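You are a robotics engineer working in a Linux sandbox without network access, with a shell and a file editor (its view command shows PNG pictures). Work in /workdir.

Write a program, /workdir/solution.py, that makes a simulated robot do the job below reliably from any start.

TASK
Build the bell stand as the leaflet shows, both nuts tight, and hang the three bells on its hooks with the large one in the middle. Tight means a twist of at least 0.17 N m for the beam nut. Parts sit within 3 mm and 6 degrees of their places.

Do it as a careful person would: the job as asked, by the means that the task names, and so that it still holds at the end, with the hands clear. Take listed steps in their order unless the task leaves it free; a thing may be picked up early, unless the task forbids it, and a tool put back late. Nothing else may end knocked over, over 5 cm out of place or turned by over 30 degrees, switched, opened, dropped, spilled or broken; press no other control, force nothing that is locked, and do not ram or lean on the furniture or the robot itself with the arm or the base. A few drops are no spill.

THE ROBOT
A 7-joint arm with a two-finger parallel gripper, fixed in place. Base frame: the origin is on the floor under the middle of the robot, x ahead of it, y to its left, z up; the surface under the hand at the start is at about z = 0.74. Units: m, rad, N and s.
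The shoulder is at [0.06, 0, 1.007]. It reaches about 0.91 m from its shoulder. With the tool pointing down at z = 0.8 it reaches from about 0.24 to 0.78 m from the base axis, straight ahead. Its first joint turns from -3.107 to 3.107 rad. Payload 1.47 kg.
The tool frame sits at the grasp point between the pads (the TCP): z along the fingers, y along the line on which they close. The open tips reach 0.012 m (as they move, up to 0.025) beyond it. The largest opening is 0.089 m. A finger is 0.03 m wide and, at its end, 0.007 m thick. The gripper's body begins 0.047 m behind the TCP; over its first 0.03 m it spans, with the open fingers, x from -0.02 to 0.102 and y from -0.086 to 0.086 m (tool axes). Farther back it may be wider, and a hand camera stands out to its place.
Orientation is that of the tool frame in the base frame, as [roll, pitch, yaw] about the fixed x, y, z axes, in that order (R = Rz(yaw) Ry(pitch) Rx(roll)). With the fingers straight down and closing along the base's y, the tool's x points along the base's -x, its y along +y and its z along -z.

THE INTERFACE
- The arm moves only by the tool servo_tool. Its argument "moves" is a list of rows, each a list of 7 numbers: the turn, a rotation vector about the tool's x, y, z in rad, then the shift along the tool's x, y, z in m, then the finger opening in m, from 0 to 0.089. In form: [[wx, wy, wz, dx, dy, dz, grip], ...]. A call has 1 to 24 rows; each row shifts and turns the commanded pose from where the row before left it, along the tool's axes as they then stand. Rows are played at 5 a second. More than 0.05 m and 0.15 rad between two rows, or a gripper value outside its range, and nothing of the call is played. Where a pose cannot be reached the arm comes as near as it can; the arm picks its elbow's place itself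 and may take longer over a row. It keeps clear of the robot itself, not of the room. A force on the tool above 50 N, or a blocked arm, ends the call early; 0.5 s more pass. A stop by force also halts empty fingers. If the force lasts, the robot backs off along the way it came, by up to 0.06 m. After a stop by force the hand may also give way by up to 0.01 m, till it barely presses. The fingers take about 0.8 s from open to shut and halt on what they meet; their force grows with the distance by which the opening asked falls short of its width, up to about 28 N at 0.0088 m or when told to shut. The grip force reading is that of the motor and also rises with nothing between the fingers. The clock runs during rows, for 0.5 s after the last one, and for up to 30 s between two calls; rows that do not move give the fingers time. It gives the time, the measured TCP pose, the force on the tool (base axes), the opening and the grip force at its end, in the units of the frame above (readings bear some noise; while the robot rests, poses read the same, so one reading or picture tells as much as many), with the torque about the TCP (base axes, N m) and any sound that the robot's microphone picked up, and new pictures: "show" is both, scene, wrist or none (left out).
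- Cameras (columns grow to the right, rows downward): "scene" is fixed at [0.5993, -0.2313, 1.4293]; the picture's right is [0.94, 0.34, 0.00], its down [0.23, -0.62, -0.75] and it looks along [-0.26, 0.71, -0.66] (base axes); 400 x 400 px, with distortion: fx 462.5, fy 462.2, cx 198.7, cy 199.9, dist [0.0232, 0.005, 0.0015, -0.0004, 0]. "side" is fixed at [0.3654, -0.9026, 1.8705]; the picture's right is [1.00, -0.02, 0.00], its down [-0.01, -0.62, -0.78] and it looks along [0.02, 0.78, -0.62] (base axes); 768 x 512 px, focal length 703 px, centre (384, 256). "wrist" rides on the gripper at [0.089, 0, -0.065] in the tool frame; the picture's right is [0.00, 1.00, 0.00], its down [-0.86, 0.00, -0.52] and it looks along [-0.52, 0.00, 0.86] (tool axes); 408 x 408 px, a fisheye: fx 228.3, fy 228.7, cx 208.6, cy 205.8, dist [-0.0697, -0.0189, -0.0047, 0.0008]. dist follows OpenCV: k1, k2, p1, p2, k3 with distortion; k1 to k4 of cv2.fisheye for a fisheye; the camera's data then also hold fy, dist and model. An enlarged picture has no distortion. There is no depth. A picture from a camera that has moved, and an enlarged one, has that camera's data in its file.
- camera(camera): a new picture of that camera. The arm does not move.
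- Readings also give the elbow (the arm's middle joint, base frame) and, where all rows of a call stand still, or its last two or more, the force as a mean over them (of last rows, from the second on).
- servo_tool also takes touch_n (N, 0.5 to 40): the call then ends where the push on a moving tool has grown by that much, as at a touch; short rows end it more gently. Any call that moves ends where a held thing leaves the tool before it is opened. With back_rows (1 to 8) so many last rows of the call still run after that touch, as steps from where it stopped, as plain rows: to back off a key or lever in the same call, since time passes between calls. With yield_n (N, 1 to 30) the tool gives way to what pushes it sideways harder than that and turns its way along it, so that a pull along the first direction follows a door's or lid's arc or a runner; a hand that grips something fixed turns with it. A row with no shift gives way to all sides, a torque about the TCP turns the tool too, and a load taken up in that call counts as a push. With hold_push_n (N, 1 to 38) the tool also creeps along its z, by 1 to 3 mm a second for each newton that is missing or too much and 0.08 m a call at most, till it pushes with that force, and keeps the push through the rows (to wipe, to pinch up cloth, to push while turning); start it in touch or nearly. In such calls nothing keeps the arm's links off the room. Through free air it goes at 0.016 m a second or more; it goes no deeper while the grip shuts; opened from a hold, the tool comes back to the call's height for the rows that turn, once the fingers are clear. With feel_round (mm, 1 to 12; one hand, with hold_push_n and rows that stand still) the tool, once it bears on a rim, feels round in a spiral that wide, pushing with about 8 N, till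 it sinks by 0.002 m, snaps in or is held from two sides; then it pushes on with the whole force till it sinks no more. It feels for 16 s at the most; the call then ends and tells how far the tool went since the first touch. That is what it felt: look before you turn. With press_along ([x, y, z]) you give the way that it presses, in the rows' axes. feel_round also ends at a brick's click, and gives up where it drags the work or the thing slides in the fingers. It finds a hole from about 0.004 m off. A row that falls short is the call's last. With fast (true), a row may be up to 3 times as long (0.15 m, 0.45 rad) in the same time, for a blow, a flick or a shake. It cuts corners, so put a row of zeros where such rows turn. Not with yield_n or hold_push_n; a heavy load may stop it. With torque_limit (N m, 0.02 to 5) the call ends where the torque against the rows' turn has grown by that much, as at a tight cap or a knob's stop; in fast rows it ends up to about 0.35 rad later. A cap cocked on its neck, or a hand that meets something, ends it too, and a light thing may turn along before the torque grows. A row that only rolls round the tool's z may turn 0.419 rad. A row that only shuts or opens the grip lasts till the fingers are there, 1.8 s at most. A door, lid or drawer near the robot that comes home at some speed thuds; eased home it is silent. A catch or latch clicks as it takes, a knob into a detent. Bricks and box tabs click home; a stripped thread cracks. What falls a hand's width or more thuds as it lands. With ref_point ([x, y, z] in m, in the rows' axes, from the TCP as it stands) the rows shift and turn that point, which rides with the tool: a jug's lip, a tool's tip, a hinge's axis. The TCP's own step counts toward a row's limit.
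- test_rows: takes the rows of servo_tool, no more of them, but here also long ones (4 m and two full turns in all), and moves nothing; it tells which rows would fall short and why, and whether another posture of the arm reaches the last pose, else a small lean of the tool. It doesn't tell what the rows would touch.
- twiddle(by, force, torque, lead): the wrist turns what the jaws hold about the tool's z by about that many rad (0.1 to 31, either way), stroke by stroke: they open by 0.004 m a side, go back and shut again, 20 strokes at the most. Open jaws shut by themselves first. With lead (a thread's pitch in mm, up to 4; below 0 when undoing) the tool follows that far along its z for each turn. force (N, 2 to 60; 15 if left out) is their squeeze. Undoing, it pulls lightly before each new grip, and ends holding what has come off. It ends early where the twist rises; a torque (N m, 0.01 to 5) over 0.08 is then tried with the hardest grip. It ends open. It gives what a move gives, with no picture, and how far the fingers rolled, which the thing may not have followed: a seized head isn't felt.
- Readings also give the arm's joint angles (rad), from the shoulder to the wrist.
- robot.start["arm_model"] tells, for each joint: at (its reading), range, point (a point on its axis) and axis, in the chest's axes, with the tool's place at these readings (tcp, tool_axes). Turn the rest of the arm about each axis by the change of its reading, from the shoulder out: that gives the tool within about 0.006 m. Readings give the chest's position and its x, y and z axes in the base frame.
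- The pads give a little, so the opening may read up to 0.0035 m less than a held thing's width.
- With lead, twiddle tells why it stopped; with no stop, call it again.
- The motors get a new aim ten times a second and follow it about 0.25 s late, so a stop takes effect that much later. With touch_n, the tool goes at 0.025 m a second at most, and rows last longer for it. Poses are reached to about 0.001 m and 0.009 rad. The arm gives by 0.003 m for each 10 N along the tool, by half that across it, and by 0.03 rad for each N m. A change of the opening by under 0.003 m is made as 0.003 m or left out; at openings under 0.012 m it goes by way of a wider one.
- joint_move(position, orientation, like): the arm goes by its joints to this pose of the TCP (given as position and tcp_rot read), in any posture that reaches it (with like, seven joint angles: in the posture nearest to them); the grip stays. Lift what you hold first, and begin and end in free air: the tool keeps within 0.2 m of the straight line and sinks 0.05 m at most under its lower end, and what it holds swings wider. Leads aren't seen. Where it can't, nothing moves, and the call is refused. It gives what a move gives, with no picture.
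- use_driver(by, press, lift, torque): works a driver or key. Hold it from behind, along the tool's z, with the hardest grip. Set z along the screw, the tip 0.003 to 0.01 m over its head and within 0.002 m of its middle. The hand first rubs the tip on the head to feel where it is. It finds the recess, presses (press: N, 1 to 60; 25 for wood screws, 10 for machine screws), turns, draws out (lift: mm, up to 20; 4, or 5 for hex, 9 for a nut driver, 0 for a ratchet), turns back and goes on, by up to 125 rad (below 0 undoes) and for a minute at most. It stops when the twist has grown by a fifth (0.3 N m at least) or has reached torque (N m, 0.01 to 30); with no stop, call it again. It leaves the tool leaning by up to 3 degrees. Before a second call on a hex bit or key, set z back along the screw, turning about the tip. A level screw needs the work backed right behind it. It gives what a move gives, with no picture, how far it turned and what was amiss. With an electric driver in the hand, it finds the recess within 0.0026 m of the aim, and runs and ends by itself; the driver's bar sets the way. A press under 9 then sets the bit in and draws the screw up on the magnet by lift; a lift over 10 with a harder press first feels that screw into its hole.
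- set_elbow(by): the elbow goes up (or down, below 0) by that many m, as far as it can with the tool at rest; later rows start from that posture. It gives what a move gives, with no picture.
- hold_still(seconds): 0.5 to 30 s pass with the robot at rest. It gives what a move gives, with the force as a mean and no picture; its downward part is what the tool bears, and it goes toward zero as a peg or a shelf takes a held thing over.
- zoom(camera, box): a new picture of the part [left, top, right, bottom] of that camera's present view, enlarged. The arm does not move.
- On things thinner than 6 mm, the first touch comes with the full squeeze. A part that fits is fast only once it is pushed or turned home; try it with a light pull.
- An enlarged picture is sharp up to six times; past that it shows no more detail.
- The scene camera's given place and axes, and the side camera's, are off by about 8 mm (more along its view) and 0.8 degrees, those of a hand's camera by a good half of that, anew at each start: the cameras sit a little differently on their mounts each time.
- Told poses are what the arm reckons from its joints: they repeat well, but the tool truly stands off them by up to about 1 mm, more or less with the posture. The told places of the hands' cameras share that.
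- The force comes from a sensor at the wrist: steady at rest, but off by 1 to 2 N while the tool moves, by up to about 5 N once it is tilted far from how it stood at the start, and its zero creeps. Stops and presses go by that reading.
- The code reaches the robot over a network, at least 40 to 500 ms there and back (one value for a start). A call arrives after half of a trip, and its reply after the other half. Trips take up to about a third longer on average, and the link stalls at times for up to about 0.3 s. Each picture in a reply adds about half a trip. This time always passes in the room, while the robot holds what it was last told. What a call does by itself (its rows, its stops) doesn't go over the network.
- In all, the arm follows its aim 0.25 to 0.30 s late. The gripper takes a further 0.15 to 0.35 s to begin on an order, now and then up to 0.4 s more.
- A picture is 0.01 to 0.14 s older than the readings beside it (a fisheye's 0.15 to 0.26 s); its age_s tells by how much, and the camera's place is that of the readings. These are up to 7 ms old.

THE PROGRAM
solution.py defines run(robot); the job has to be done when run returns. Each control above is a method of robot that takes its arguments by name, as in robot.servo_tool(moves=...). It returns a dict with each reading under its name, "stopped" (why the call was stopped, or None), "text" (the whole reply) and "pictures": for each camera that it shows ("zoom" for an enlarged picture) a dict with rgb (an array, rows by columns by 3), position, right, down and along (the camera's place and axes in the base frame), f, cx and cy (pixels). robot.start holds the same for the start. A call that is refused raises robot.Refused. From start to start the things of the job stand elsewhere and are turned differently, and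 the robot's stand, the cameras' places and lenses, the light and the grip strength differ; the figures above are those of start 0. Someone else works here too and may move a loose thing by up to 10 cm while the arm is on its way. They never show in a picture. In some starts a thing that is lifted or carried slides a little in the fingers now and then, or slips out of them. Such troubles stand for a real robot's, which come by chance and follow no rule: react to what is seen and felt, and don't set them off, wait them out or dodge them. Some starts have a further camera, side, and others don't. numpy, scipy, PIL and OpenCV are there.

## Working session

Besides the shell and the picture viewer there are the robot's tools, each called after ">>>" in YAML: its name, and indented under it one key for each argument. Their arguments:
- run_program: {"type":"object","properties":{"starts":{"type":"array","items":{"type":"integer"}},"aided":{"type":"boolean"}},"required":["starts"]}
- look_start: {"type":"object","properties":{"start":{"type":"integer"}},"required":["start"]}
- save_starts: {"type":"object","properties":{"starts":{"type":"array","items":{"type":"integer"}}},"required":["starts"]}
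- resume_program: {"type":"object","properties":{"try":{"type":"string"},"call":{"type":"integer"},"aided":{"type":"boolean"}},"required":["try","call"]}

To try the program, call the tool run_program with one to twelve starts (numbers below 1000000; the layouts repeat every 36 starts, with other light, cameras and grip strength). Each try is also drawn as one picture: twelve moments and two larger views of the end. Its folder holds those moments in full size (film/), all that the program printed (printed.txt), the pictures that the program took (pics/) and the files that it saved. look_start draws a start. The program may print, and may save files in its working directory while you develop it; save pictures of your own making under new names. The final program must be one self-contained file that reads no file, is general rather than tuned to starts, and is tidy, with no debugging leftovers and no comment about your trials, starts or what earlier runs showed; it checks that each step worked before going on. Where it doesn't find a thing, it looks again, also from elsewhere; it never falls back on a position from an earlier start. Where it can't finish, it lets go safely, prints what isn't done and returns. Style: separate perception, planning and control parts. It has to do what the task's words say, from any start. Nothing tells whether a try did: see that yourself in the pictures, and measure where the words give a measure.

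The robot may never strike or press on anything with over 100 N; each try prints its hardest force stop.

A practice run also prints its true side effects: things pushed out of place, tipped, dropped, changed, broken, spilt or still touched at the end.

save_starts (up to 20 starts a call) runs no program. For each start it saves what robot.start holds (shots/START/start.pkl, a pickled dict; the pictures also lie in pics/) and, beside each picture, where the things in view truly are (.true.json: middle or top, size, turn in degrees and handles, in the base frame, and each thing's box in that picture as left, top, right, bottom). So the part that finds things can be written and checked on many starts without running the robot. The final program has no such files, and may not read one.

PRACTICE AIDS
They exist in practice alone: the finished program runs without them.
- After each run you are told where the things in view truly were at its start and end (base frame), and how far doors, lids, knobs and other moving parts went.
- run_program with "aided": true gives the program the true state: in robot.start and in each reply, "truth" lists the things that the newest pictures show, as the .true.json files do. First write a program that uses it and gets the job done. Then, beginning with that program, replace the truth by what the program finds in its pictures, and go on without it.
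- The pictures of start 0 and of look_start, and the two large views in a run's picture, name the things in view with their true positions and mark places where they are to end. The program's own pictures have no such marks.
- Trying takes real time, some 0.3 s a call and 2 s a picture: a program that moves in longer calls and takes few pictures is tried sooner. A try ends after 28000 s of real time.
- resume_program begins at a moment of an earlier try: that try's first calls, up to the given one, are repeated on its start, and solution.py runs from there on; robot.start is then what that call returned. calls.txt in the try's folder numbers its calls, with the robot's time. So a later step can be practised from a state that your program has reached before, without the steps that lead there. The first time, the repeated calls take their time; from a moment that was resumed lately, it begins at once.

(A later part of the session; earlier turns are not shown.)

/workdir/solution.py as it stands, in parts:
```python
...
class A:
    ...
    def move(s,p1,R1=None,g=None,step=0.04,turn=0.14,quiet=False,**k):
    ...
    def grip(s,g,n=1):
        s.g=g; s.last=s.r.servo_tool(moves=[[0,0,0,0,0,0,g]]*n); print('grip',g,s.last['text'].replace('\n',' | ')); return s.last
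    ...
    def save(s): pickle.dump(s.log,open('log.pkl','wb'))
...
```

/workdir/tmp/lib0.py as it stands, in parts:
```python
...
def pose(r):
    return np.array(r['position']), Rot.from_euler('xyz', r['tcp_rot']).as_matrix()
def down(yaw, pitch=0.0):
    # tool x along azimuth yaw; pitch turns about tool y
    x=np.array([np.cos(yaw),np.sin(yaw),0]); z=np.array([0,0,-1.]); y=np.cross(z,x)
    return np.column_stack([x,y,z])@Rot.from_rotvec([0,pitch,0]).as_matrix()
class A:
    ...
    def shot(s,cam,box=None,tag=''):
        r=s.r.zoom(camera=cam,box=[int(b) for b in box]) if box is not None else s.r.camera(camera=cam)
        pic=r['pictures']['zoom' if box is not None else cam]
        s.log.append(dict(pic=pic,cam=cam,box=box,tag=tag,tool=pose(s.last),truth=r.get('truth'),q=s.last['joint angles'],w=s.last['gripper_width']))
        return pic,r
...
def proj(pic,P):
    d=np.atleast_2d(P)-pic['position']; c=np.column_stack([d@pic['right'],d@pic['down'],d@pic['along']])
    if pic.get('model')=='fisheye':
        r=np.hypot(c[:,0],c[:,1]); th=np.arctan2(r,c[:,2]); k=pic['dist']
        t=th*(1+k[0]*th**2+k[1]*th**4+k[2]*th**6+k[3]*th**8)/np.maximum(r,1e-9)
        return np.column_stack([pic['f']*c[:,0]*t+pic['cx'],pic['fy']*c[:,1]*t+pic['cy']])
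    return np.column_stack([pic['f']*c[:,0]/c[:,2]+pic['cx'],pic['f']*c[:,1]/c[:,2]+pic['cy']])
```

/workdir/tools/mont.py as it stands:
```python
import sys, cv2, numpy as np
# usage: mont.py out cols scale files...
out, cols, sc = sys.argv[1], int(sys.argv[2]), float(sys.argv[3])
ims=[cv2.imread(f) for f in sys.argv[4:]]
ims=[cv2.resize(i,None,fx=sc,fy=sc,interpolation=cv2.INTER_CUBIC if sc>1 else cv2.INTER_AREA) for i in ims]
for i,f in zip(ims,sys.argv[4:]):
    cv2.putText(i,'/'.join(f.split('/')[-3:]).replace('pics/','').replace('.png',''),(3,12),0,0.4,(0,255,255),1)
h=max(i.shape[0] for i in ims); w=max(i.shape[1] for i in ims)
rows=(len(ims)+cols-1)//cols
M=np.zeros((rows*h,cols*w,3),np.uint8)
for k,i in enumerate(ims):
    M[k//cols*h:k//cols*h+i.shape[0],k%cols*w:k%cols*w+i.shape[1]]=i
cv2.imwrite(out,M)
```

View /workdir/tmp/a.png

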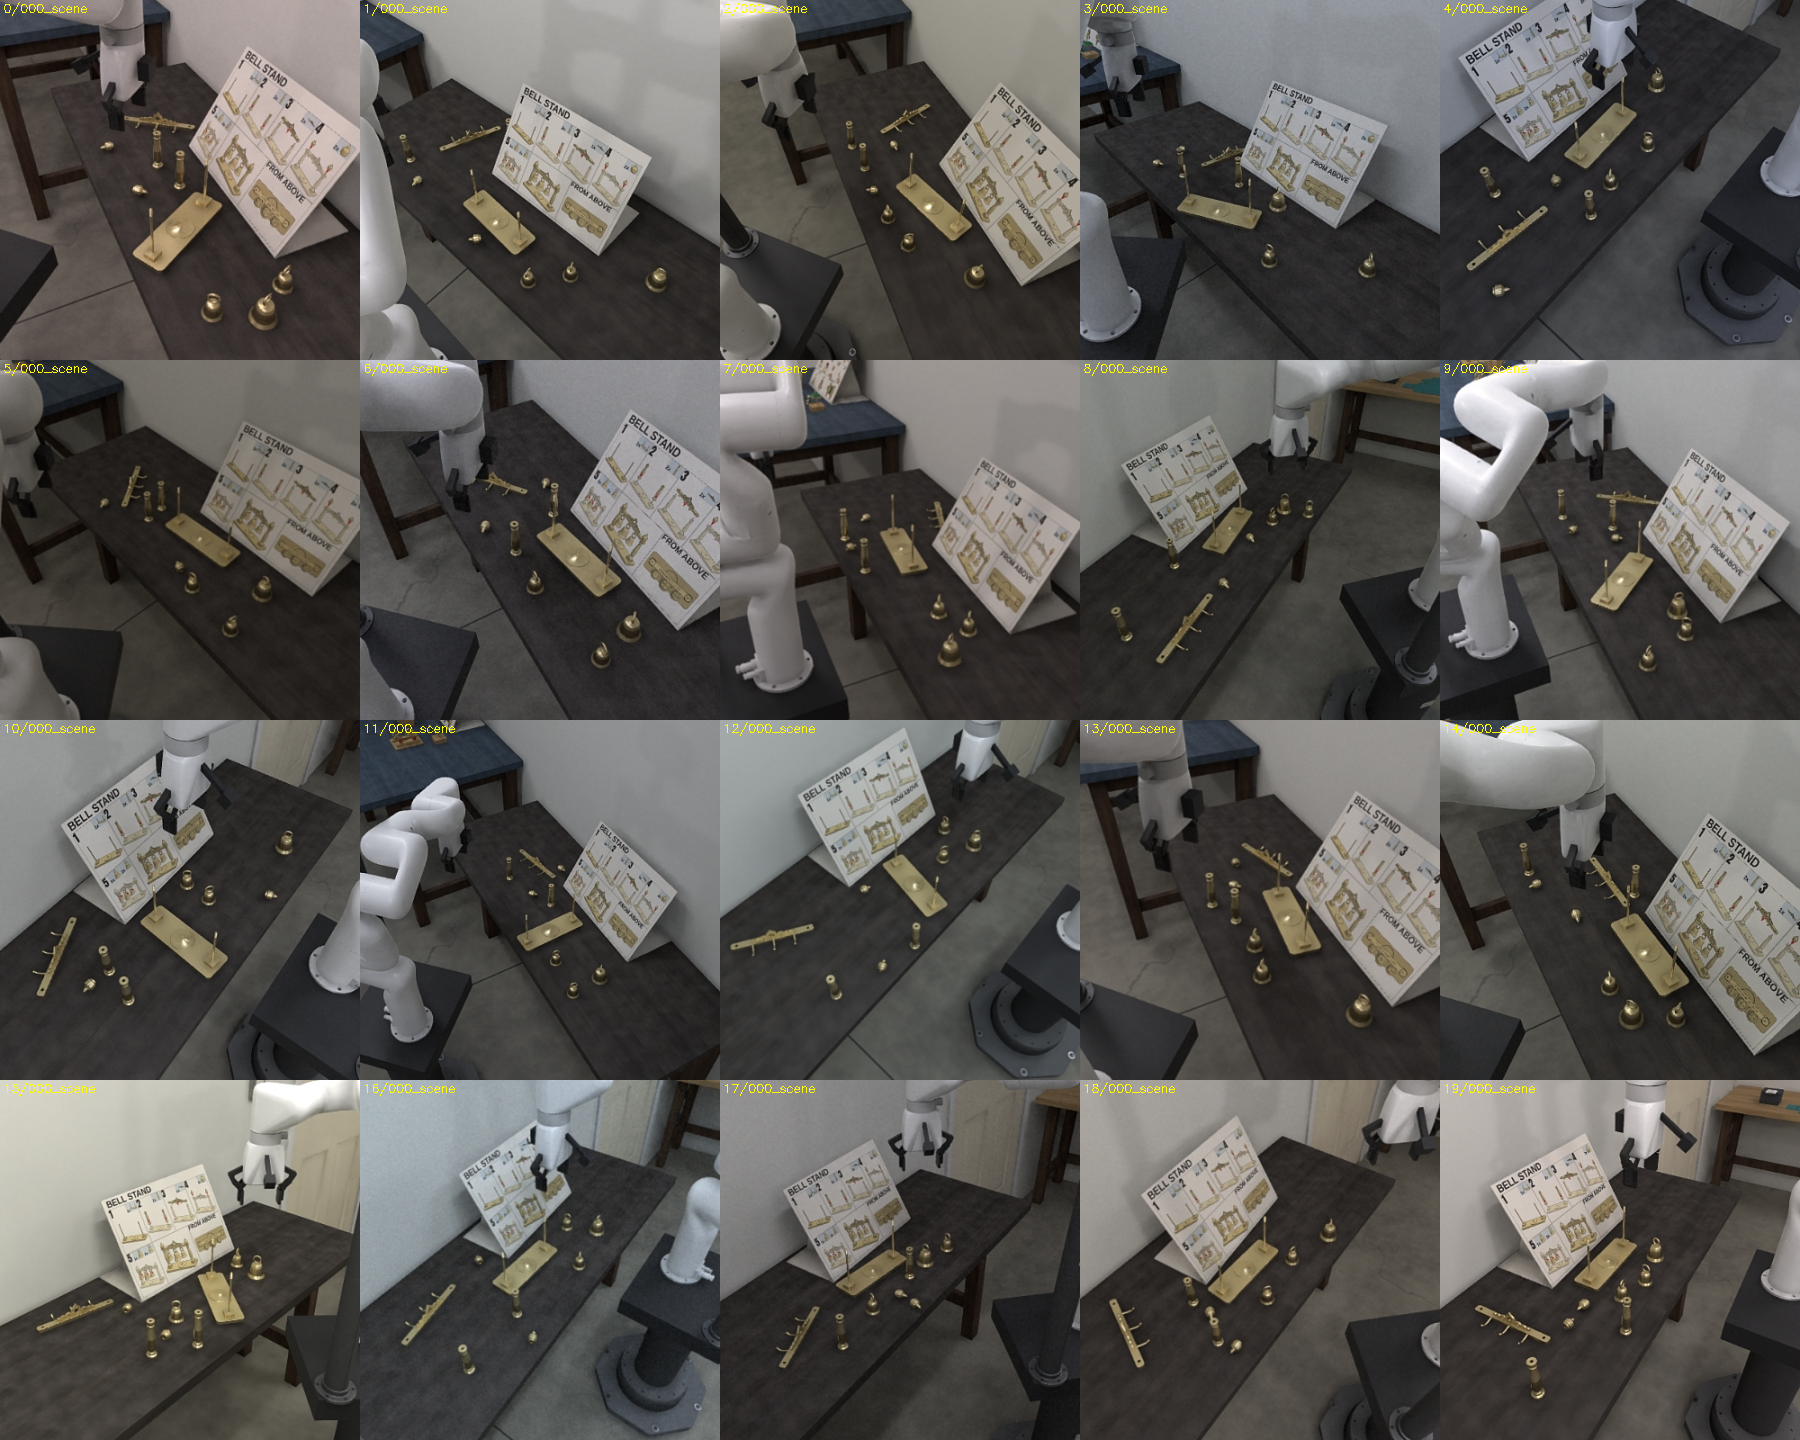

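```bash
cd /workdir; cat runs/004*/printed.txt | sed 's/array//g' | cut -c1-480; cat runs/004*/calls.txt | cut -c1-200|head -3; ls runs/004*; python3 tools/mont.py tmp/a.png 4 0.9 $(ls runs/004*/pics/*.png | tail -n +4|head -12)
```

```text
move [0.4  0.36 1.  ] err mm [ 0.7 -0.3 -0.8] deg [ 0.02  0.34 -0.13] F [-0.5, -0.2, -0.1] T [0.04, -0.08, -0.01] w 0.0888 0.0 q [2.665, -0.665, -1.504, 1.82, -0.67, 1.421, -2.627] None t 3.4
None taken {'position': ([0.3378, 0.2977, 1.064 ]), 'right': ([-0.7072,  0.707 , -0.0022]), 'down': ([0.606 , 0.6078, 0.513 ]), 'along': ([ 0.3642,  0.3615, -0.8583]), 'f': 228.3, 'cx': 208.6, 'cy': 205.8, 'fy': 228.7, 'dist': ([-0.0697, -0.0189, -0.0047,  0.0008]), 'model': 'fisheye', 'age_s': 0.157, 'rgb': (408, 408, 3)} ['stopped', 'text', 'taken', 'truth', 'pictures'] 3.5022692680358887
[0, 0, 408, 408] 0.42 times; it has an f, cx and cy of its own {'position': ([0.3376, 0.2977, 1.064 ]), 'right': ([-0.7068,  0.7074, -0.0026]), 'down': ([0.6061, 0.6076, 0.5131]), 'along': ([ 0.3647,  0.361 , -0.8583]), 'f': 95.1, 'cx': 203.8, 'cy': 203.8, 'age_s': 0.167, 'rgb': (408, 408, 3)} ['stopped', 'text', '0.42 times; it has an f, cx and cy of its own', 'truth', 'pictures'] 4.543422698974609
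[104, 104, 304, 304] 1.68 times; it has an f, cx and cy of its own {'position': ([0.3376, 0.2977, 1.064 ]), 'right': ([-0.7067,  0.7075, -0.0026]), 'down': ([0.6062, 0.6075, 0.5131]), 'along': ([ 0.3647,  0.361 , -0.8583]), 'f': 384.3, 'cx': 215.3, 'cy': 208.2, 'age_s': 0.18, 'rgb': (408, 408, 3)} ['stopped', 'text', '1.68 times; it has an f, cx and cy of its own', 'truth', 'pictures'] 5.436866760253906
[150, 150, 250, 250] 3.89 times; it has an f, cx and cy of its own {'position': ([0.3376, 0.2977, 1.064 ]), 'right': ([-0.7067,  0.7075, -0.0025]), 'down': ([0.6063, 0.6074, 0.5131]), 'along': ([ 0.3647,  0.3611, -0.8583]), 'f': 888.0, 'cx': 240.3, 'cy': 228.4, 'age_s': 0.169, 'rgb': (408, 408, 3)} ['stopped', 'text', '3.89 times; it has an f, cx and cy of its own', 'truth', 'pictures'] 6.180035352706909
[170, 170, 238, 238] 5.89 times; it has an f, cx and cy of its own {'position': ([0.3376, 0.2977, 1.064 ]), 'right': ([-0.7067,  0.7075, -0.0024]), 'down': ([0.6063, 0.6074, 0.5131]), 'along': ([ 0.3646,  0.3611, -0.8583]), 'f': 1343.9, 'cx': 231.8, 'cy': 215.1, 'age_s': 0.172, 'rgb': (408, 408, 3)} ['stopped', 'text', '5.89 times; it has an f, cx and cy of its own', 'truth', 'pictures'] 6.940589904785156
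[250, 100, 350, 200] 2.65 times; it has an f, cx and cy of its own {'position': ([0.3376, 0.2977, 1.064 ]), 'right': ([-0.7067,  0.7075, -0.0025]), 'down': ([0.6063, 0.6074, 0.5131]), 'along': ([ 0.3647,  0.3611, -0.8583]), 'f': 605.4, 'cx': -111.6, 'cy': 405.5, 'age_s': 0.164, 'rgb': (408, 408, 3)} ['stopped', 'text', '2.65 times; it has an f, cx and cy of its own', 'truth', 'pictures'] 7.6924097537994385
[20, 150, 120, 250] 2.02 times; it has an f, cx and cy of its own {'position': ([0.3376, 0.2977, 1.064 ]), 'right': ([-0.7067,  0.7075, -0.0025]), 'down': ([0.6063, 0.6074, 0.5131]), 'along': ([ 0.3647,  0.3611, -0.8583]), 'f': 461.8, 'cx': 599.0, 'cy': 223.7, 'age_s': 0.16, 'rgb': (408, 408, 3)} ['stopped', 'text', '2.02 times; it has an f, cx and cy of its own', 'truth', 'pictures'] 8.40479302406311
[100, 150, 300, 250] 1.82 times; it has an f, cx and cy of its own {'position': ([0.3376, 0.2977, 1.064 ]), 'right': ([-0.7067,  0.7075, -0.0025]), 'down': ([0.6063, 0.6074, 0.5131]), 'along': ([ 0.3647,  0.3611, -0.8583]), 'f': 415.0, 'cx': 224.6, 'cy': 216.4, 'age_s': 0.173, 'rgb': (408, 408, 3)} ['stopped', 'text', '1.82 times; it has an f, cx and cy of its own', 'truth', 'pictures'] 9.1615309715271
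[150, 280, 250, 380] 2.36 times; it has an f, cx and cy of its own {'position': ([0.3376, 0.2977, 1.064 ]), 'right': ([-0.7067,  0.7075, -0.0025]), 'down': ([0.6063, 0.6074, 0.5131]), 'along': ([ 0.3647,  0.3611, -0.8583]), 'f': 539.1, 'cx': 234.9, 'cy': -183.0, 'age_s': 0.162, 'rgb': (408, 408, 3)} ['stopped', 'text', '2.36 times; it has an f, cx and cy of its own', 'truth', 'pictures'] 9.765056133270264
grip 0.025 clock: 9.8 | position: [0.4004, 0.3599, 0.9993] | tcp_rot: [-3.14, -0.005, -2.358] | contact_force: [-0.4, -0.2, 0.0] | mean force: [-0.11, -0.13, -0.01] | torque: [0.03, -0.07, -0.01] | gripper_width: 0.0247 | grasp_force: 0.0 | joint angles: [2.665, -0.663, -1.504, 1.822, -0.67, 1.419, -2.623] | elbow: [0.242, -0.0349, 1.2399] | joints allow a turn about the tool's z of: [6.109, -0.698] | chest position: [0.0001, -0.0, 1.0071] | chest axes: [[1.0, 0.0, 0.0], [0.0
{'stopped': None, 'text': 'would fall short: row 1 (row 1: joint 1 at its end (1 is at the shoulder); short by 0.314 m and 0.0 rad; no clear posture reaches the last pose from here)', 'would fall short': 'row 1 (row 1: joint 1 at its end (1 is at the shoulder); short by 0.314 m and 0.0 rad; no clear posture reaches the last pose from here)', 'truth': [{'name': 'bell stand base', 'centre': [0.398, 0.352, 0.813], 'size': [0.236, 0.078, 0.146], 'yaw': -105.0, 'tilt': 0, 'foot_to
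{'stopped': None, 'text': 'every row is in reach', 'every row is in reach': '', 'truth': [{'name': 'bell stand base', 'centre': [0.398, 0.352, 0.813], 'size': [0.236, 0.078, 0.146], 'yaw': -105.0, 'tilt': 0, 'foot_top_z': [0.74, 0.886]}, {'name': 'hook beam', 'centre': [0.194, 0.705, 0.762], 'size': [0.22, 0.051, 0.044], 'yaw': 8.0, 'tilt': 0, 'foot_top_z': [0.74, 0.784]}, {'name': 'brass pillar', 'centre': [0.264, 0.543, 0.792], 'size': [0.027, 0.027, 0.104], 'yaw': 26.0, 't
/workdir/runs/004_start0 2
1 3.4 s servo_tool
2 3.7 s camera
3 4.2 s zoom
calls.txt
film
film.png
log.pkl
pics
printed.txt
solution.py
```

View /workdir/tmp/a.png

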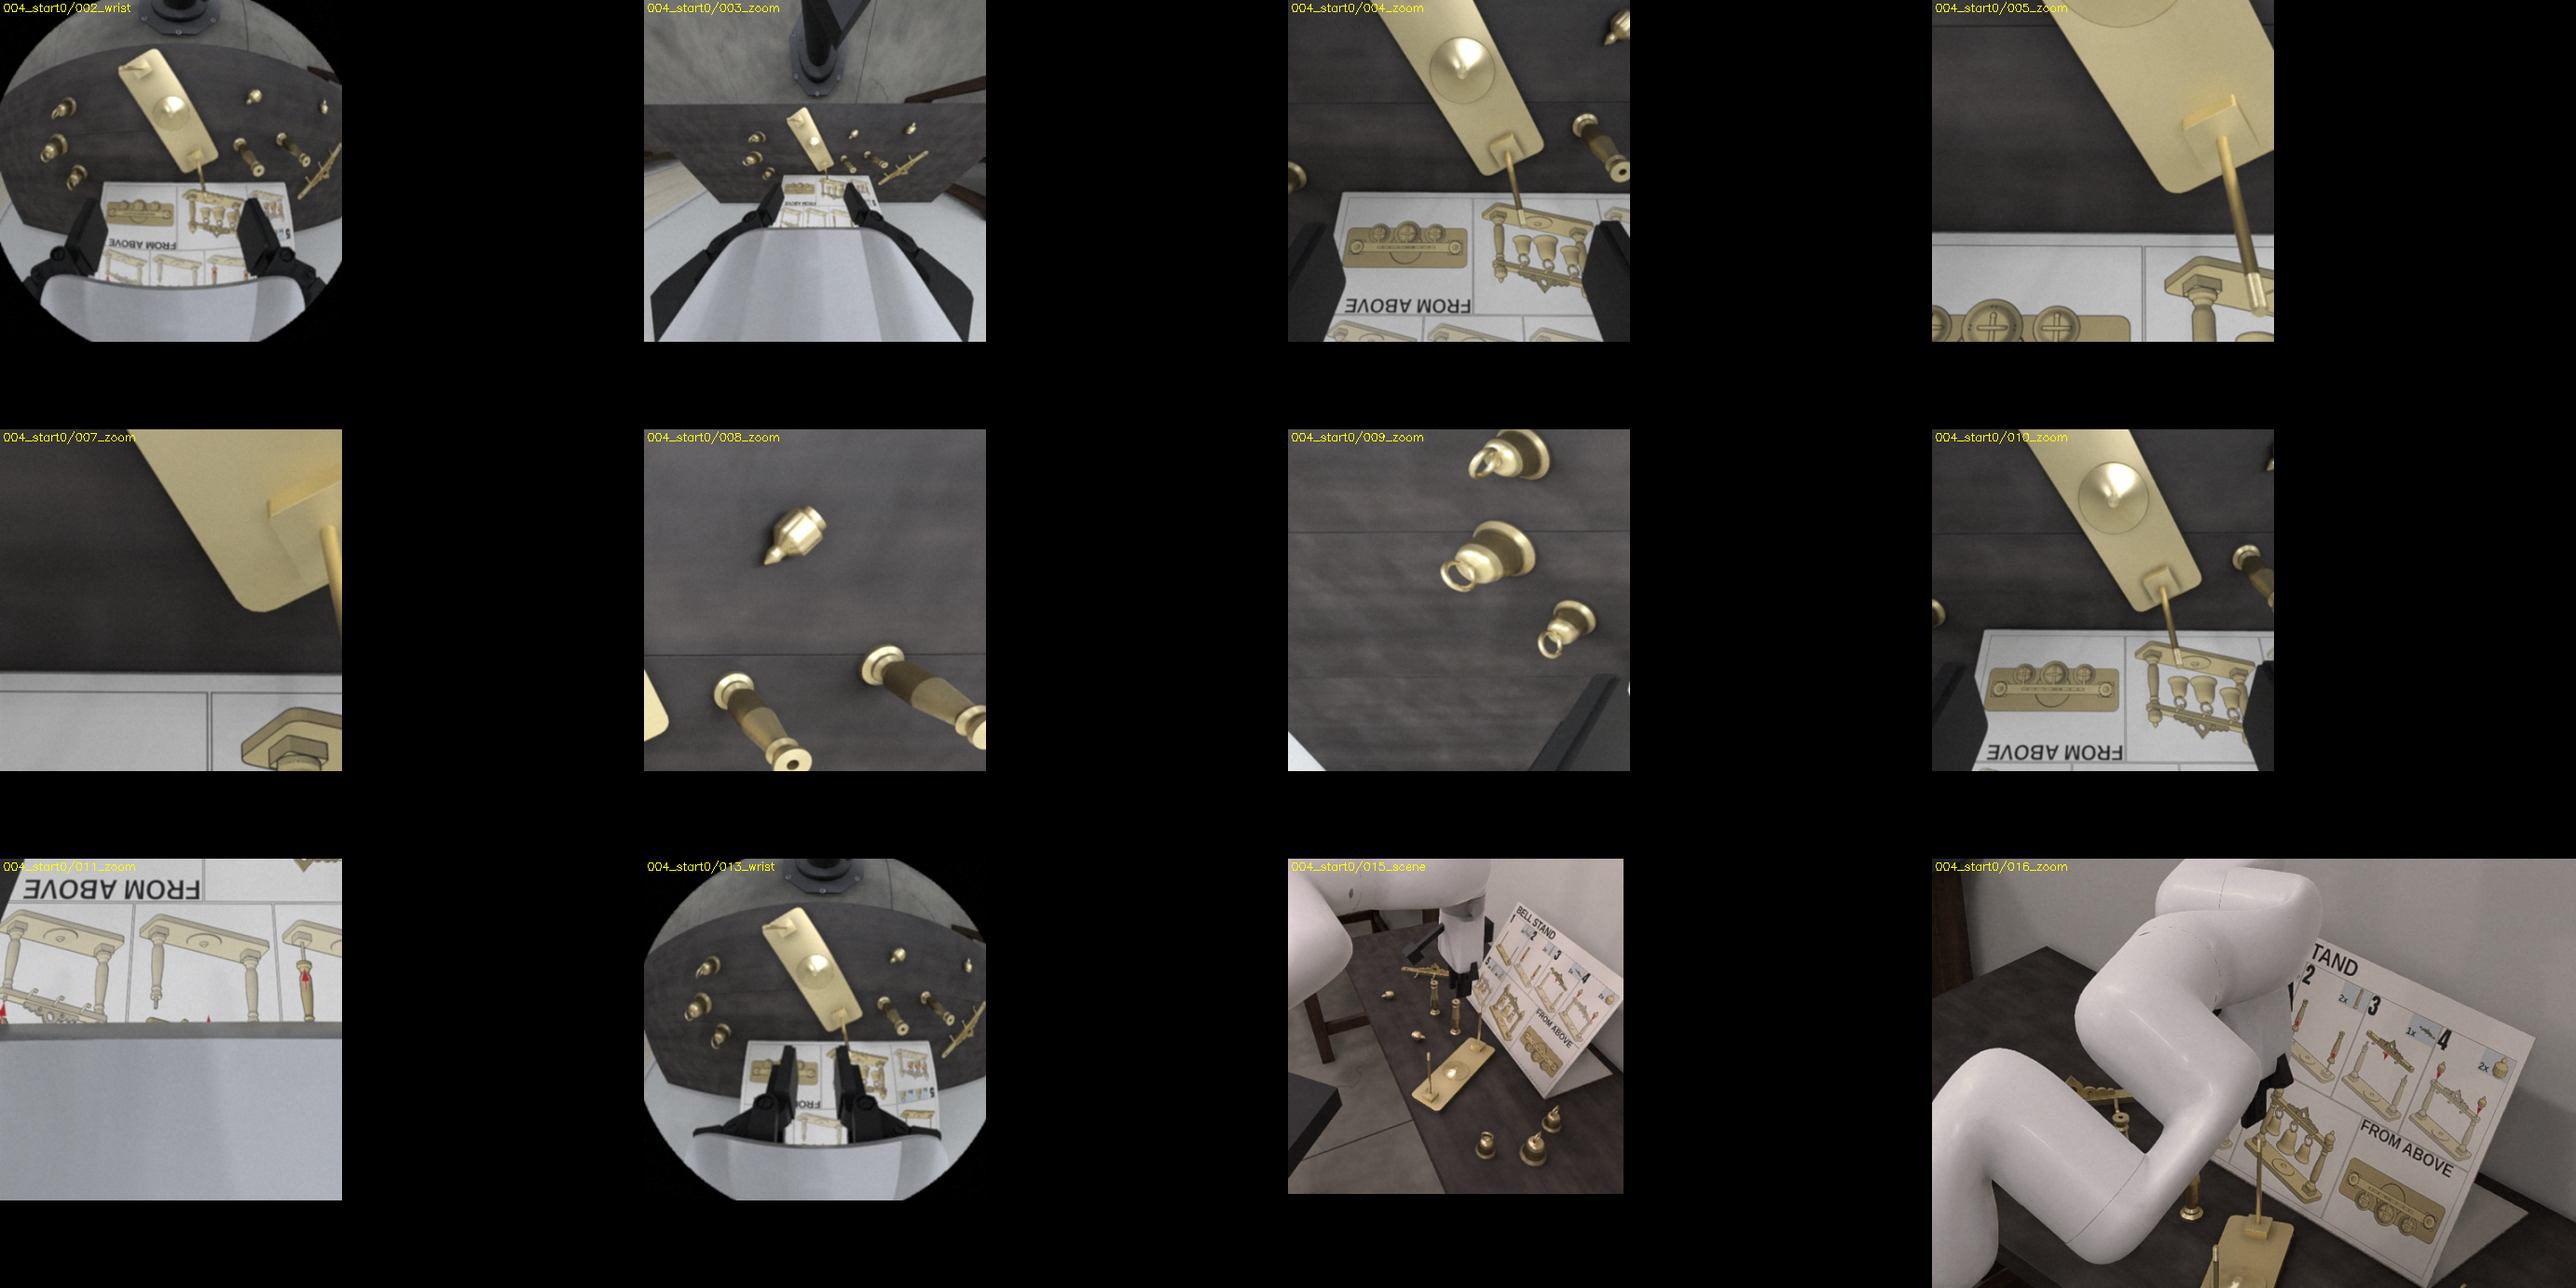

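```bash
cd /workdir
cat > tmp/kin0.py <<'EOF'
class Arm:
    def __init__(s, start):
        m=start['arm_model']; C=np.array(start['chest position'])
        s.at=np.array(m['at']); s.lo,s.hi=np.array(m['range']).T
        s.pt=np.array(m['point'])+C; s.ax=np.array(m['axis']); s.ax/=np.linalg.norm(s.ax,axis=1)[:,None]
        s.tcp=np.array(m['tcp'])+C; s.R=Rot.from_matrix(np.array(m['tool_axes']).T).as_matrix()
    def fk(s,q):
        R=np.eye(3); t=np.zeros(3); pts=[];axs=[]
        for i in range(7):
            p=R@s.pt[i]+t; a=R@s.ax[i]; pts.append(p); axs.append(a)
            D=Rot.from_rotvec(a*(q[i]-s.at[i])).as_matrix(); R=D@R; t=D@(t-p)+p
        return R@s.tcp+t,R@s.R,np.array(pts),np.array(axs)
    def ik(s,p,R):
        q1=np.arctan2(p[1],p[0]-0.06); yaw=np.arctan2(-R[0,1],R[1,1])+np.pi
        q=np.array([q1,0,0,1.8,0,1.3,(q1-yaw+np.pi)%(2*np.pi)-np.pi])
        for it in range(100):
            pp,RR,pts,axs=s.fk(q)
            e=np.r_[p-pp,0.3*Rot.from_matrix(R@RR.T).as_rotvec()]
            J=np.vstack([np.cross(axs,pp-pts).T,0.3*axs.T]); J[:,2]=0
            d=J.T@np.linalg.solve(J@J.T+1e-4*np.eye(6),e); q=np.clip(q+d*min(1,0.3/max(abs(d).max(),1e-9)),s.lo,s.hi)
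            if np.linalg.norm(e)<1e-4: return q
        return None
CAM=np.array([0.089,0,-0.065])
def lookat(target,az,pitch,dist,off=np.radians(20)):
    # camera on the side az of the target; line of sight is off from tool z toward -x
    R=down(az,pitch); d=R@np.array([-np.sin(off),0,np.cos(off)])
    return np.array(target)-d*dist-R@CAM,R
def jm(a,arm,p,R):
    q=arm.ik(p,R)
    if q is None: print('no ik',p); return False
    t=a.last['clock']
    try: a.last=a.r.joint_move(position=[float(v) for v in p],orientation=[float(v) for v in Rot.from_matrix(R).as_euler('xyz')],like=[float(v) for v in q])
    except a.r.Refused as e: print('refused',e); return False
    pp,RR=pose(a.last); print('jm',np.round(p,3),'err',np.round((pp-p)*1e3,1),np.round(np.degrees(Rot.from_matrix(R.T@RR).as_rotvec()),2),'dq',np.round(np.array(a.last['joint angles'])-q,2),'q',np.round(q,2),a.last['stopped'],round(a.last['clock']-t,1),'F',a.last['contact_force']); return True
def zoom_on(a,P,rad,tag):
    pic,_=a.shot('wrist',None,tag+'_full')
    pts=np.array(P)+rad*np.array([[1,0,0],[-1,0,0],[0,1,0],[0,-1,0],[0,0,1],[0,0,-1]])
    u=proj(pic,pts); c=proj(pic,P)[0]; h=max(34,np.abs(u-c).max())
    a.shot('wrist',np.clip([c[0]-h,c[1]-h,c[0]+h,c[1]+h],0,408),tag)
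EOF
cat tmp/lib0.py tmp/kin0.py > tmp/lib1.py; cat > tmp/t.py <<'EOF'
exec(open('tmp/lib1.py').read())
st=pickle.load(open('shots/0/start.pkl','rb')); arm=Arm(st)
print(arm.fk([2.665, -0.665, -1.504, 1.82, -0.67, 1.421, -2.627])[:2])
p,R,pts,axs=arm.fk(np.zeros(7)); print(np.round(p,4),np.round(R,3),np.round(pts,4),np.round(axs,3),sep='\n')
for az in (0,90,180):
  for pit in (-0.6,0,0.6):
    p,R=lookat([0.264,0.543,0.79],np.radians(az),pit,0.2); print(az,pit,p.round(3),(p+R@CAM).round(3),arm.ik(p,R))
EOF
python3 tmp/t.py
```

```text
(array([0.40085949, 0.35934856, 0.99978207]), array([[-7.06577926e-01, -7.07624025e-01, -3.98421155e-03],
       [-7.07612606e-01,  7.06589158e-01, -4.02014851e-03],
       [ 5.65995435e-03, -2.12698737e-05, -9.99983982e-01]]))
[-0.041  -0.      1.8893]
[[-1. -0. -0.]
 [ 0. -1. -0.]
 [-0. -0.  1.]]
[[ 0.0601  0.      1.0071]
 [ 0.0601  0.      1.0071]
 [ 0.0601  0.      1.3001]
 [ 0.1126 -0.      1.3001]
 [ 0.035   0.      1.6425]
 [ 0.035   0.      1.6425]
 [-0.041  -0.      1.7395]]
[[ 0.  0.  1.]
 [ 0.  1.  0.]
 [-0.  0.  1.]
 [ 0.  1.  0.]
 [-0.  0.  1.]
 [ 0.  1.  0.]
 [-0. -0.  1.]]
0 -0.6 [0.316 0.543 0.903] [0.427 0.543 0.906] [0.93804039 0.82852219 0.         1.05677965 0.47374851 1.63318402
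 0.87625943]
0 0 [0.243 0.543 0.913] [0.332 0.543 0.978] [1.24542329e+00 3.90362286e-01 0.00000000e+00 1.68699304e+00
 5.79144943e-05 1.06432548e+00 1.24534670e+00]
0 0.6 [0.178 0.543 0.88 ] [0.214 0.543 0.984] [ 1.56226683  0.38921175  0.          1.86777872 -0.72635558  1.01613367
  1.99800151]
90 -0.6 [0.264 0.595 0.903] [0.264 0.706 0.906] None
90 0 [0.264 0.522 0.913] [0.264 0.611 0.978] [ 1.19887975e+00  3.49362680e-01  0.00000000e+00  1.74688037e+00
  5.67712115e-05  1.04543784e+00 -3.71993731e-01]
90 0.6 [0.264 0.457 0.88 ] [0.264 0.493 0.984] [ 1.17702181  0.03061858  0.          2.44099309  1.12388598  0.2426716
 -1.44254799]
180 -0.6 [0.212 0.543 0.903] [0.101 0.543 0.906] [ 1.50009323  0.35677985  0.          1.85289359 -0.72256726  1.019061
 -1.22358631]
180 0 [0.285 0.543 0.913] [0.196 0.543 0.978] [ 1.17893251e+00  4.39623573e-01  0.00000000e+00  1.61353306e+00
  5.91464881e-05  1.08852382e+00 -1.96273578e+00]
180 0.6 [0.35  0.543 0.88 ] [0.314 0.543 0.984] [ 0.89587619  0.96894771  0.          0.87613323  0.45990984  1.68725651
 -2.28333892]
```

```bash
cd /workdir; cat tmp/lib1.py > solution.py; cat >> solution.py <<'EOF'
def run(robot):
    a=A(robot); arm=Arm(robot.start); D=np.radians
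    def views(tag,P,rad,lst):
        for az,pit,d in lst:
            p,R=lookat(P,D(az),D(pit),d)
            if jm(a,arm,p+[0,0,max(0,1.0-p[2])],R):
                a.move(p,R,quiet=True); robot.hold_still(seconds=0.5); zoom_on(a,P,rad,tag); a.move(p+[0,0,max(0,1.0-p[2])],R,quiet=True)
    views('nut',[0.111,0.555,0.752],0.025,[(140,20,0.16),(128,-40,0.16),(40,0,0.17),(200,-20,0.16),(-50,-15,0.2)])
    views('pillar',[0.264,0.543,0.792],0.06,[(150,-50,0.2),(180,-20,0.22),(100,-10,0.22),(-40,0,0.24)])
    views('beam',[0.194,0.705,0.755],0.115,[(190,-30,0.22),(-80,-30,0.24),(-80,10,0.26),(150,-10,0.22)])
    views('sbell',[0.522,0.185,0.77],0.04,[(-85,-50,0.17),(-100,-20,0.18),(0,0,0.19),(-40,-30,0.19)])
    views('lbell',[0.611,0.21,0.775],0.045,[(-24,-20,0.18),(-90,-50,0.19),(-114,-30,0.19)])
    views('base',[0.398,0.352,0.79],0.13,[(-15,-30,0.32),(-100,-30,0.34),(-60,10,0.34),(165,-20,0.34),(45,10,0.34),(120,10,0.34)])
    views('rod',[0.374,0.262,0.872],0.02,[(-60,-50,0.16),(-20,-20,0.16)])
    a.save()
EOF
```

```text
(no output)
```

>>> run_program:
  starts: [0]
  aided: true

```text
start 0: the program ran to its end; ended at 214 s after 150 calls; force stops 0; side effects: none; picture: runs/005_start0/film.png
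truly, at the start (base frame, m): bell stand base middle [0.398, 0.352, 0.813], turned -105.0 degrees; hook beam middle [0.194, 0.705, 0.762], turned 8.0 degrees; brass pillar middle [0.264, 0.543, 0.792], turned 26.0 degrees; brass pillar middle [0.346, 0.488, 0.792], turned 158.0 degrees; small bell middle [0.522, 0.185, 0.77], turned 5.0 degrees; large bell middle [0.611, 0.21, 0.775], turned 66.0 degrees; small bell middle [0.633, 0.291, 0.77], turned -118.0 degrees; beam nut middle [0.268, 0.428, 0.752], turned 4.0 degrees; beam nut middle [0.111, 0.555, 0.752], turned -142.0 degrees; bell stand leaflet middle [0.528, 0.567, 0.873], turned -46.0 degrees
truly, at the end (base frame, m): bell stand base middle [0.398, 0.352, 0.813], turned -105.0 degrees; hook beam middle [0.194, 0.705, 0.762], turned 8.0 degrees; brass pillar middle [0.264, 0.543, 0.792], turned 26.0 degrees; brass pillar middle [0.346, 0.488, 0.792], turned 158.0 degrees; small bell middle [0.522, 0.185, 0.77], turned 5.0 degrees; large bell middle [0.611, 0.21, 0.775], turned 66.0 degrees; small bell middle [0.633, 0.291, 0.77], turned -118.0 degrees; beam nut middle [0.268, 0.428, 0.752], turned 4.0 degrees; beam nut middle [0.059, 0.622, 0.751], turned 89.0 degrees; bell stand leaflet middle [0.528, 0.567, 0.873], turned -46.0 degrees
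4] [-0.19  0.    0.04] dq [-0.13  0.    0.13 -0.    0.01  0.01 -0.01] q [ 0.24 -0.05  0.    2.06  0.38  1.02  1.8 ] None 1.9 F [-0.2, 0.5, 0.3]
jm [0.498 0.185 1.   ] err [-0.3  0.7  0.2] [-0.21 -0.11 -0.17] dq [-0.2   0.    0.2  -0.   -0.    0.01  0.  ] q [ 0.4  -0.    0.    1.95  0.    1.2   0.4 ] None 2.7 F [-0.1, 0.3, 0.3]
jm [0.55  0.162 1.   ] err [-0.5  0.2  0.1] [-0.04  0.09 -0.01] dq [-0.   -0.    0.01  0.   -0.   -0.    0.  ] q [0.14 0.42 0.   1.41 0.38 1.67 0.8 ] None 1.7 F [0.1, 0.6, -0.1]
jm [0.62  0.206 1.   ] err [ 0.   0.7 -0.6] [-0.07 -0.11 -0.1 ] dq [-0.02 -0.    0.05  0.   -0.03 -0.01  0.01] q [0.26 0.78 0.   0.81 0.22 1.83 0.7 ] None 1.8 F [-0.1, 0.3, 0.0]
jm [0.611 0.138 1.   ] err [-0.3  0.4 -0.2] [ 0.07 -0.02 -0.07] dq [ 0.05 -0.   -0.06  0.    0.02  0.01 -0.01] q [-0.06  0.32  0.    1.72  0.91  1.32  1.16] None 2.0 F [-0.2, 0.4, 0.5]
jm [0.596 0.177 1.   ] err [-0.4 -0.2  0.1] [-0.2   0.21  0.02] dq [-0.01  0.    0.01 -0.   -0.01  0.01  0.  ] q [0.19 0.09 0.   1.96 0.57 0.86 1.84] None 1.8 F [0.1, -0.1, 0.2]
jm [0.529 0.317 1.   ] err [-0.2  0.4 -0.3] [ 0.04 -0.02 -0.09] dq [-0.   -0.    0.    0.01 -0.   -0.   -0.  ] q [0.44 0.74 0.   0.9  0.35 1.9  0.75] None 2.3 F [0.3, 0.2, -0.1]
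jm [0.372 0.203 1.   ] err [-0.1  0.2 -0.3] [ 0.11 -0.08 -0.16] dq [-0.04 -0.    0.04  0.    0.03  0.01 -0.02] q [ 0.36 -0.57  0.    2.58  0.57  0.93  1.8 ] None 3.0 F [0.0, 0.4, -0.1]
jm [0.389 0.367 1.045] err [ 0.8 -0.7 -0.6] [-0.34  0.03  0.1 ] dq [-0.1   0.    0.1  -0.   -0.01  0.01  0.01] q [ 0.92  0.1   0.    1.69 -0.16  1.42  1.99] None 2.8 F [0.0, 0.1, 0.0]
jm [0.289 0.381 1.02 ] err [ 0.1 -0.1 -0.1] [ 0.   -0.23  0.1 ] dq [-0.08  0.    0.08  0.    0.01 -0.   -0.01] q [ 1.2  -0.16  0.    2.1  -0.38  1.18 -1.54] None 5.2 F [0.0, 0.5, -0.1]
jm [0.386 0.34  1.045] err [-0.1 -0.8 -0.3] [-0.1   0.08  0.02] dq [ 0. -0. -0.  0. -0. -0.  0.] q [ 0.81 -0.17  0.    2.04 -0.    1.09  0.02] None 2.9 F [0.3, 0.6, 0.1]
jm [0.407 0.337 1.045] err [0.1 0.5 0.1] [0.09 0.2  0.02] dq [ 0.11  0.   -0.11 -0.    0.    0.   -0.  ] q [ 0.69 -0.02  0.    1.85  0.18  1.28 -1.45] None 3.6 F [-0.3, 0.4, -0.3]
jm [0.396 0.224 1.   ] err [-0.2 -0.1  0.3] [ 0.14 -0.13  0.14] dq [ 0.07 -0.   -0.07  0.   -0.   -0.    0.  ] q [ 0.15 -0.07  0.    2.18  0.8   1.48  0.93] None 3.8 F [0.1, 0.9, 0.1]
jm [0.371 0.263 1.   ] err [-0.6  0.1  0. ] [ 0.05  0.   -0.11] dq [-0.15 -0.    0.15  0.    0.01  0.   -0.01] q [ 0.55 -0.06  0.    2.01  0.27  1.43  0.82] None 1.7 F [-0.2, 0.3, -0.2]
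```

```bash
cd /workdir; R=$(ls -d runs/* | tail -1); echo $R; python3 tools/mont.py tmp/a.png 6 0.75 $R/pics/*zoom.png
```

```text
runs/005_start0
```

View /workdir/tmp/a.png

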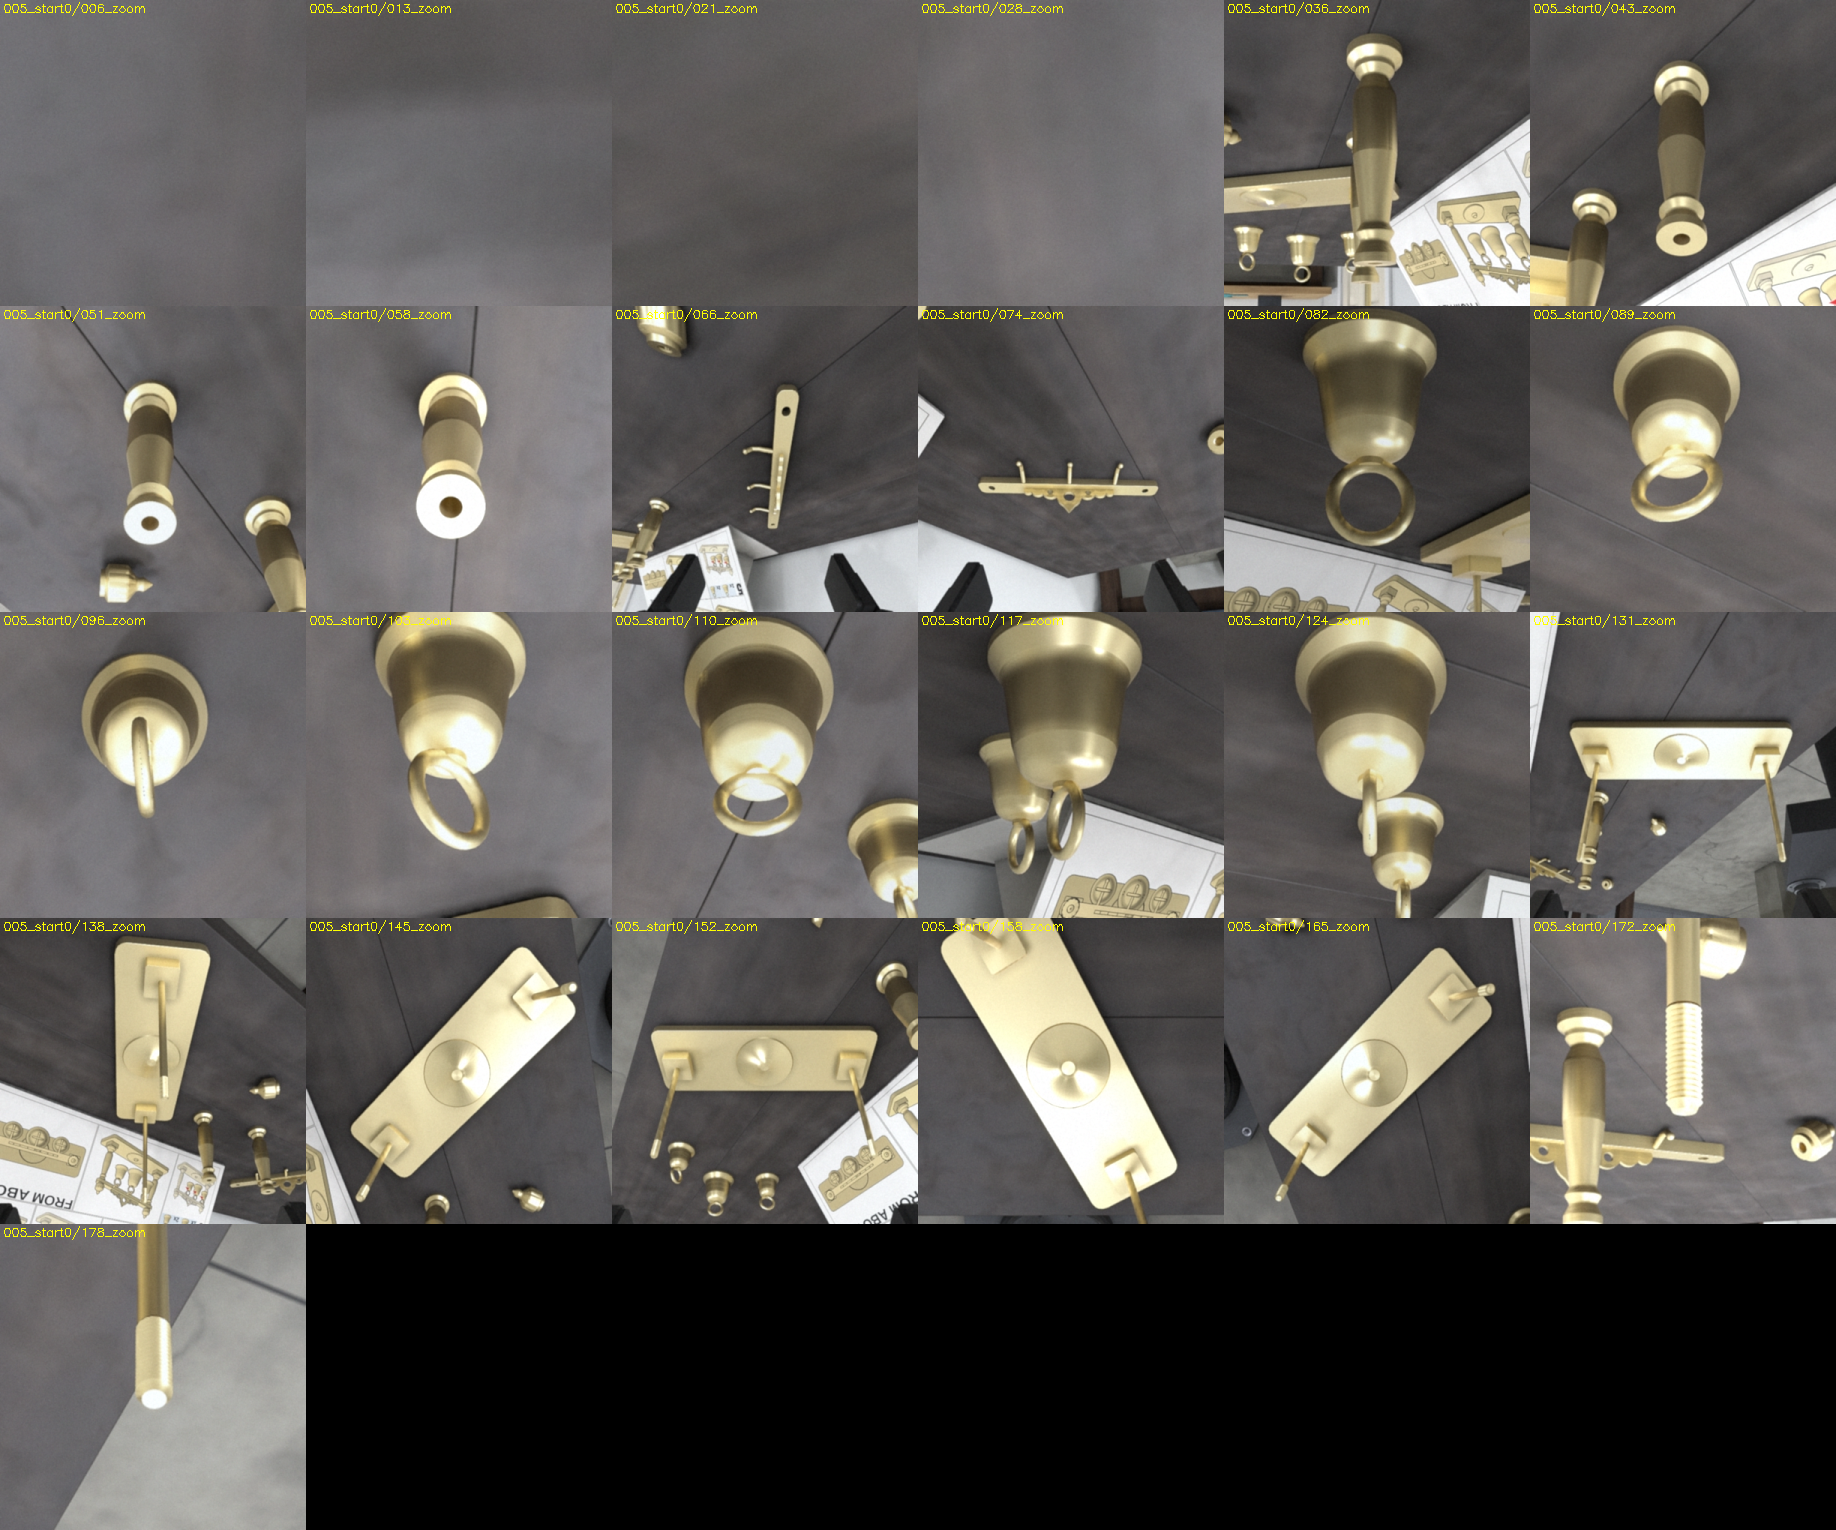

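```bash
cd /workdir
cat tmp/lib1.py > solution.py; cat >> solution.py <<'EOF'
def run(robot):
    a=A(robot); arm=Arm(robot.start); D=np.radians
    def cur(name,P):
        tr=a.shot('scene')[1]['truth']; c=[np.array(t['centre']) for t in tr if name in t['name']]
        c=min(c,key=lambda c:np.linalg.norm(c-P)); return c if np.linalg.norm(c-P)<0.11 else np.array(P)
    def views(tag,P,rad,lst,name=None,extra=()):
        for az,pit,d in lst:
            if name: P=cur(name,P)
            p,R=lookat(P,D(az),D(pit),d)
            if jm(a,arm,p+[0,0,max(0,0.98-p[2])],R):
                a.move(p,R,quiet=True); robot.hold_still(seconds=0.5); zoom_on(a,P,rad,tag)
                for e,r in extra:
                    pic=a.log[-2]['pic'] if a.log[-1]['box'] is not None and a.log[-2]['box'] is None else pic
                    c=proj(pic,np.array(P)+e)[0]; a.shot('wrist',np.clip([c[0]-r,c[1]-r,c[0]+r,c[1]+r],0,408),tag+'_x')
                a.move(p+[0,0,max(0,0.98-p[2])],R,quiet=True)
    views('nut',[0.24,0.54,0.752],0.025,[(22,20,0.16),(112,-40,0.16),(-68,-30,0.17),(22,-30,0.16),(170,-20,0.17),(-30,0,0.17)],'nut')
    ax=np.array([np.cos(D(-42)),np.sin(D(-42)),0])
    views('beam',[0.13,0.64,0.762],0.115,[(-42,-40,0.2),(138,-35,0.2),(48,20,0.2),(48,-10,0.2),(-132,-40,0.17),(180,-10,0.2)],'beam',[(0*ax,45),(0.07*ax,45)])
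    views('base',[0.48,0.47,0.79],0.13,[(-38,-20,0.32),(142,-20,0.34),(52,20,0.34),(200,-20,0.3)],'base')
    # gripper seen from the scene camera
    sc=robot.start['pictures']['scene']; P=np.array([0.10,0.45,1.15])
    for az,pit in [(D(72),0),(D(162),0)]:
        R=down(az,pit)
        jm(a,arm,P,R)
        for g in (0.089,0.05,0.025,0.0):
            a.grip(g); c=proj(sc,P+[0,0,0.04])[0]; a.shot('scene',np.clip([c[0]-70,c[1]-70,c[0]+70,c[1]+70],0,400),'grip')
            a.shot('wrist',[124,180,292,348],'gripw')
    a.save()
EOF
python3 - <<'EOF'
exec(open('/workdir/tmp/lib1.py').read())
st=pickle.load(open('/workdir/shots/8/start.pkl','rb')); sc=st['pictures']['scene']
for P in ([0.10,0.45,1.15],[0.1,0.5,1.0],[0.15,0.55,1.0]): print(proj(sc,P))
EOF
```

```text
[[217.27019809 129.29121365]]
[[188.29240783 205.63679985]]
[[155.93206132 193.28869418]]
```

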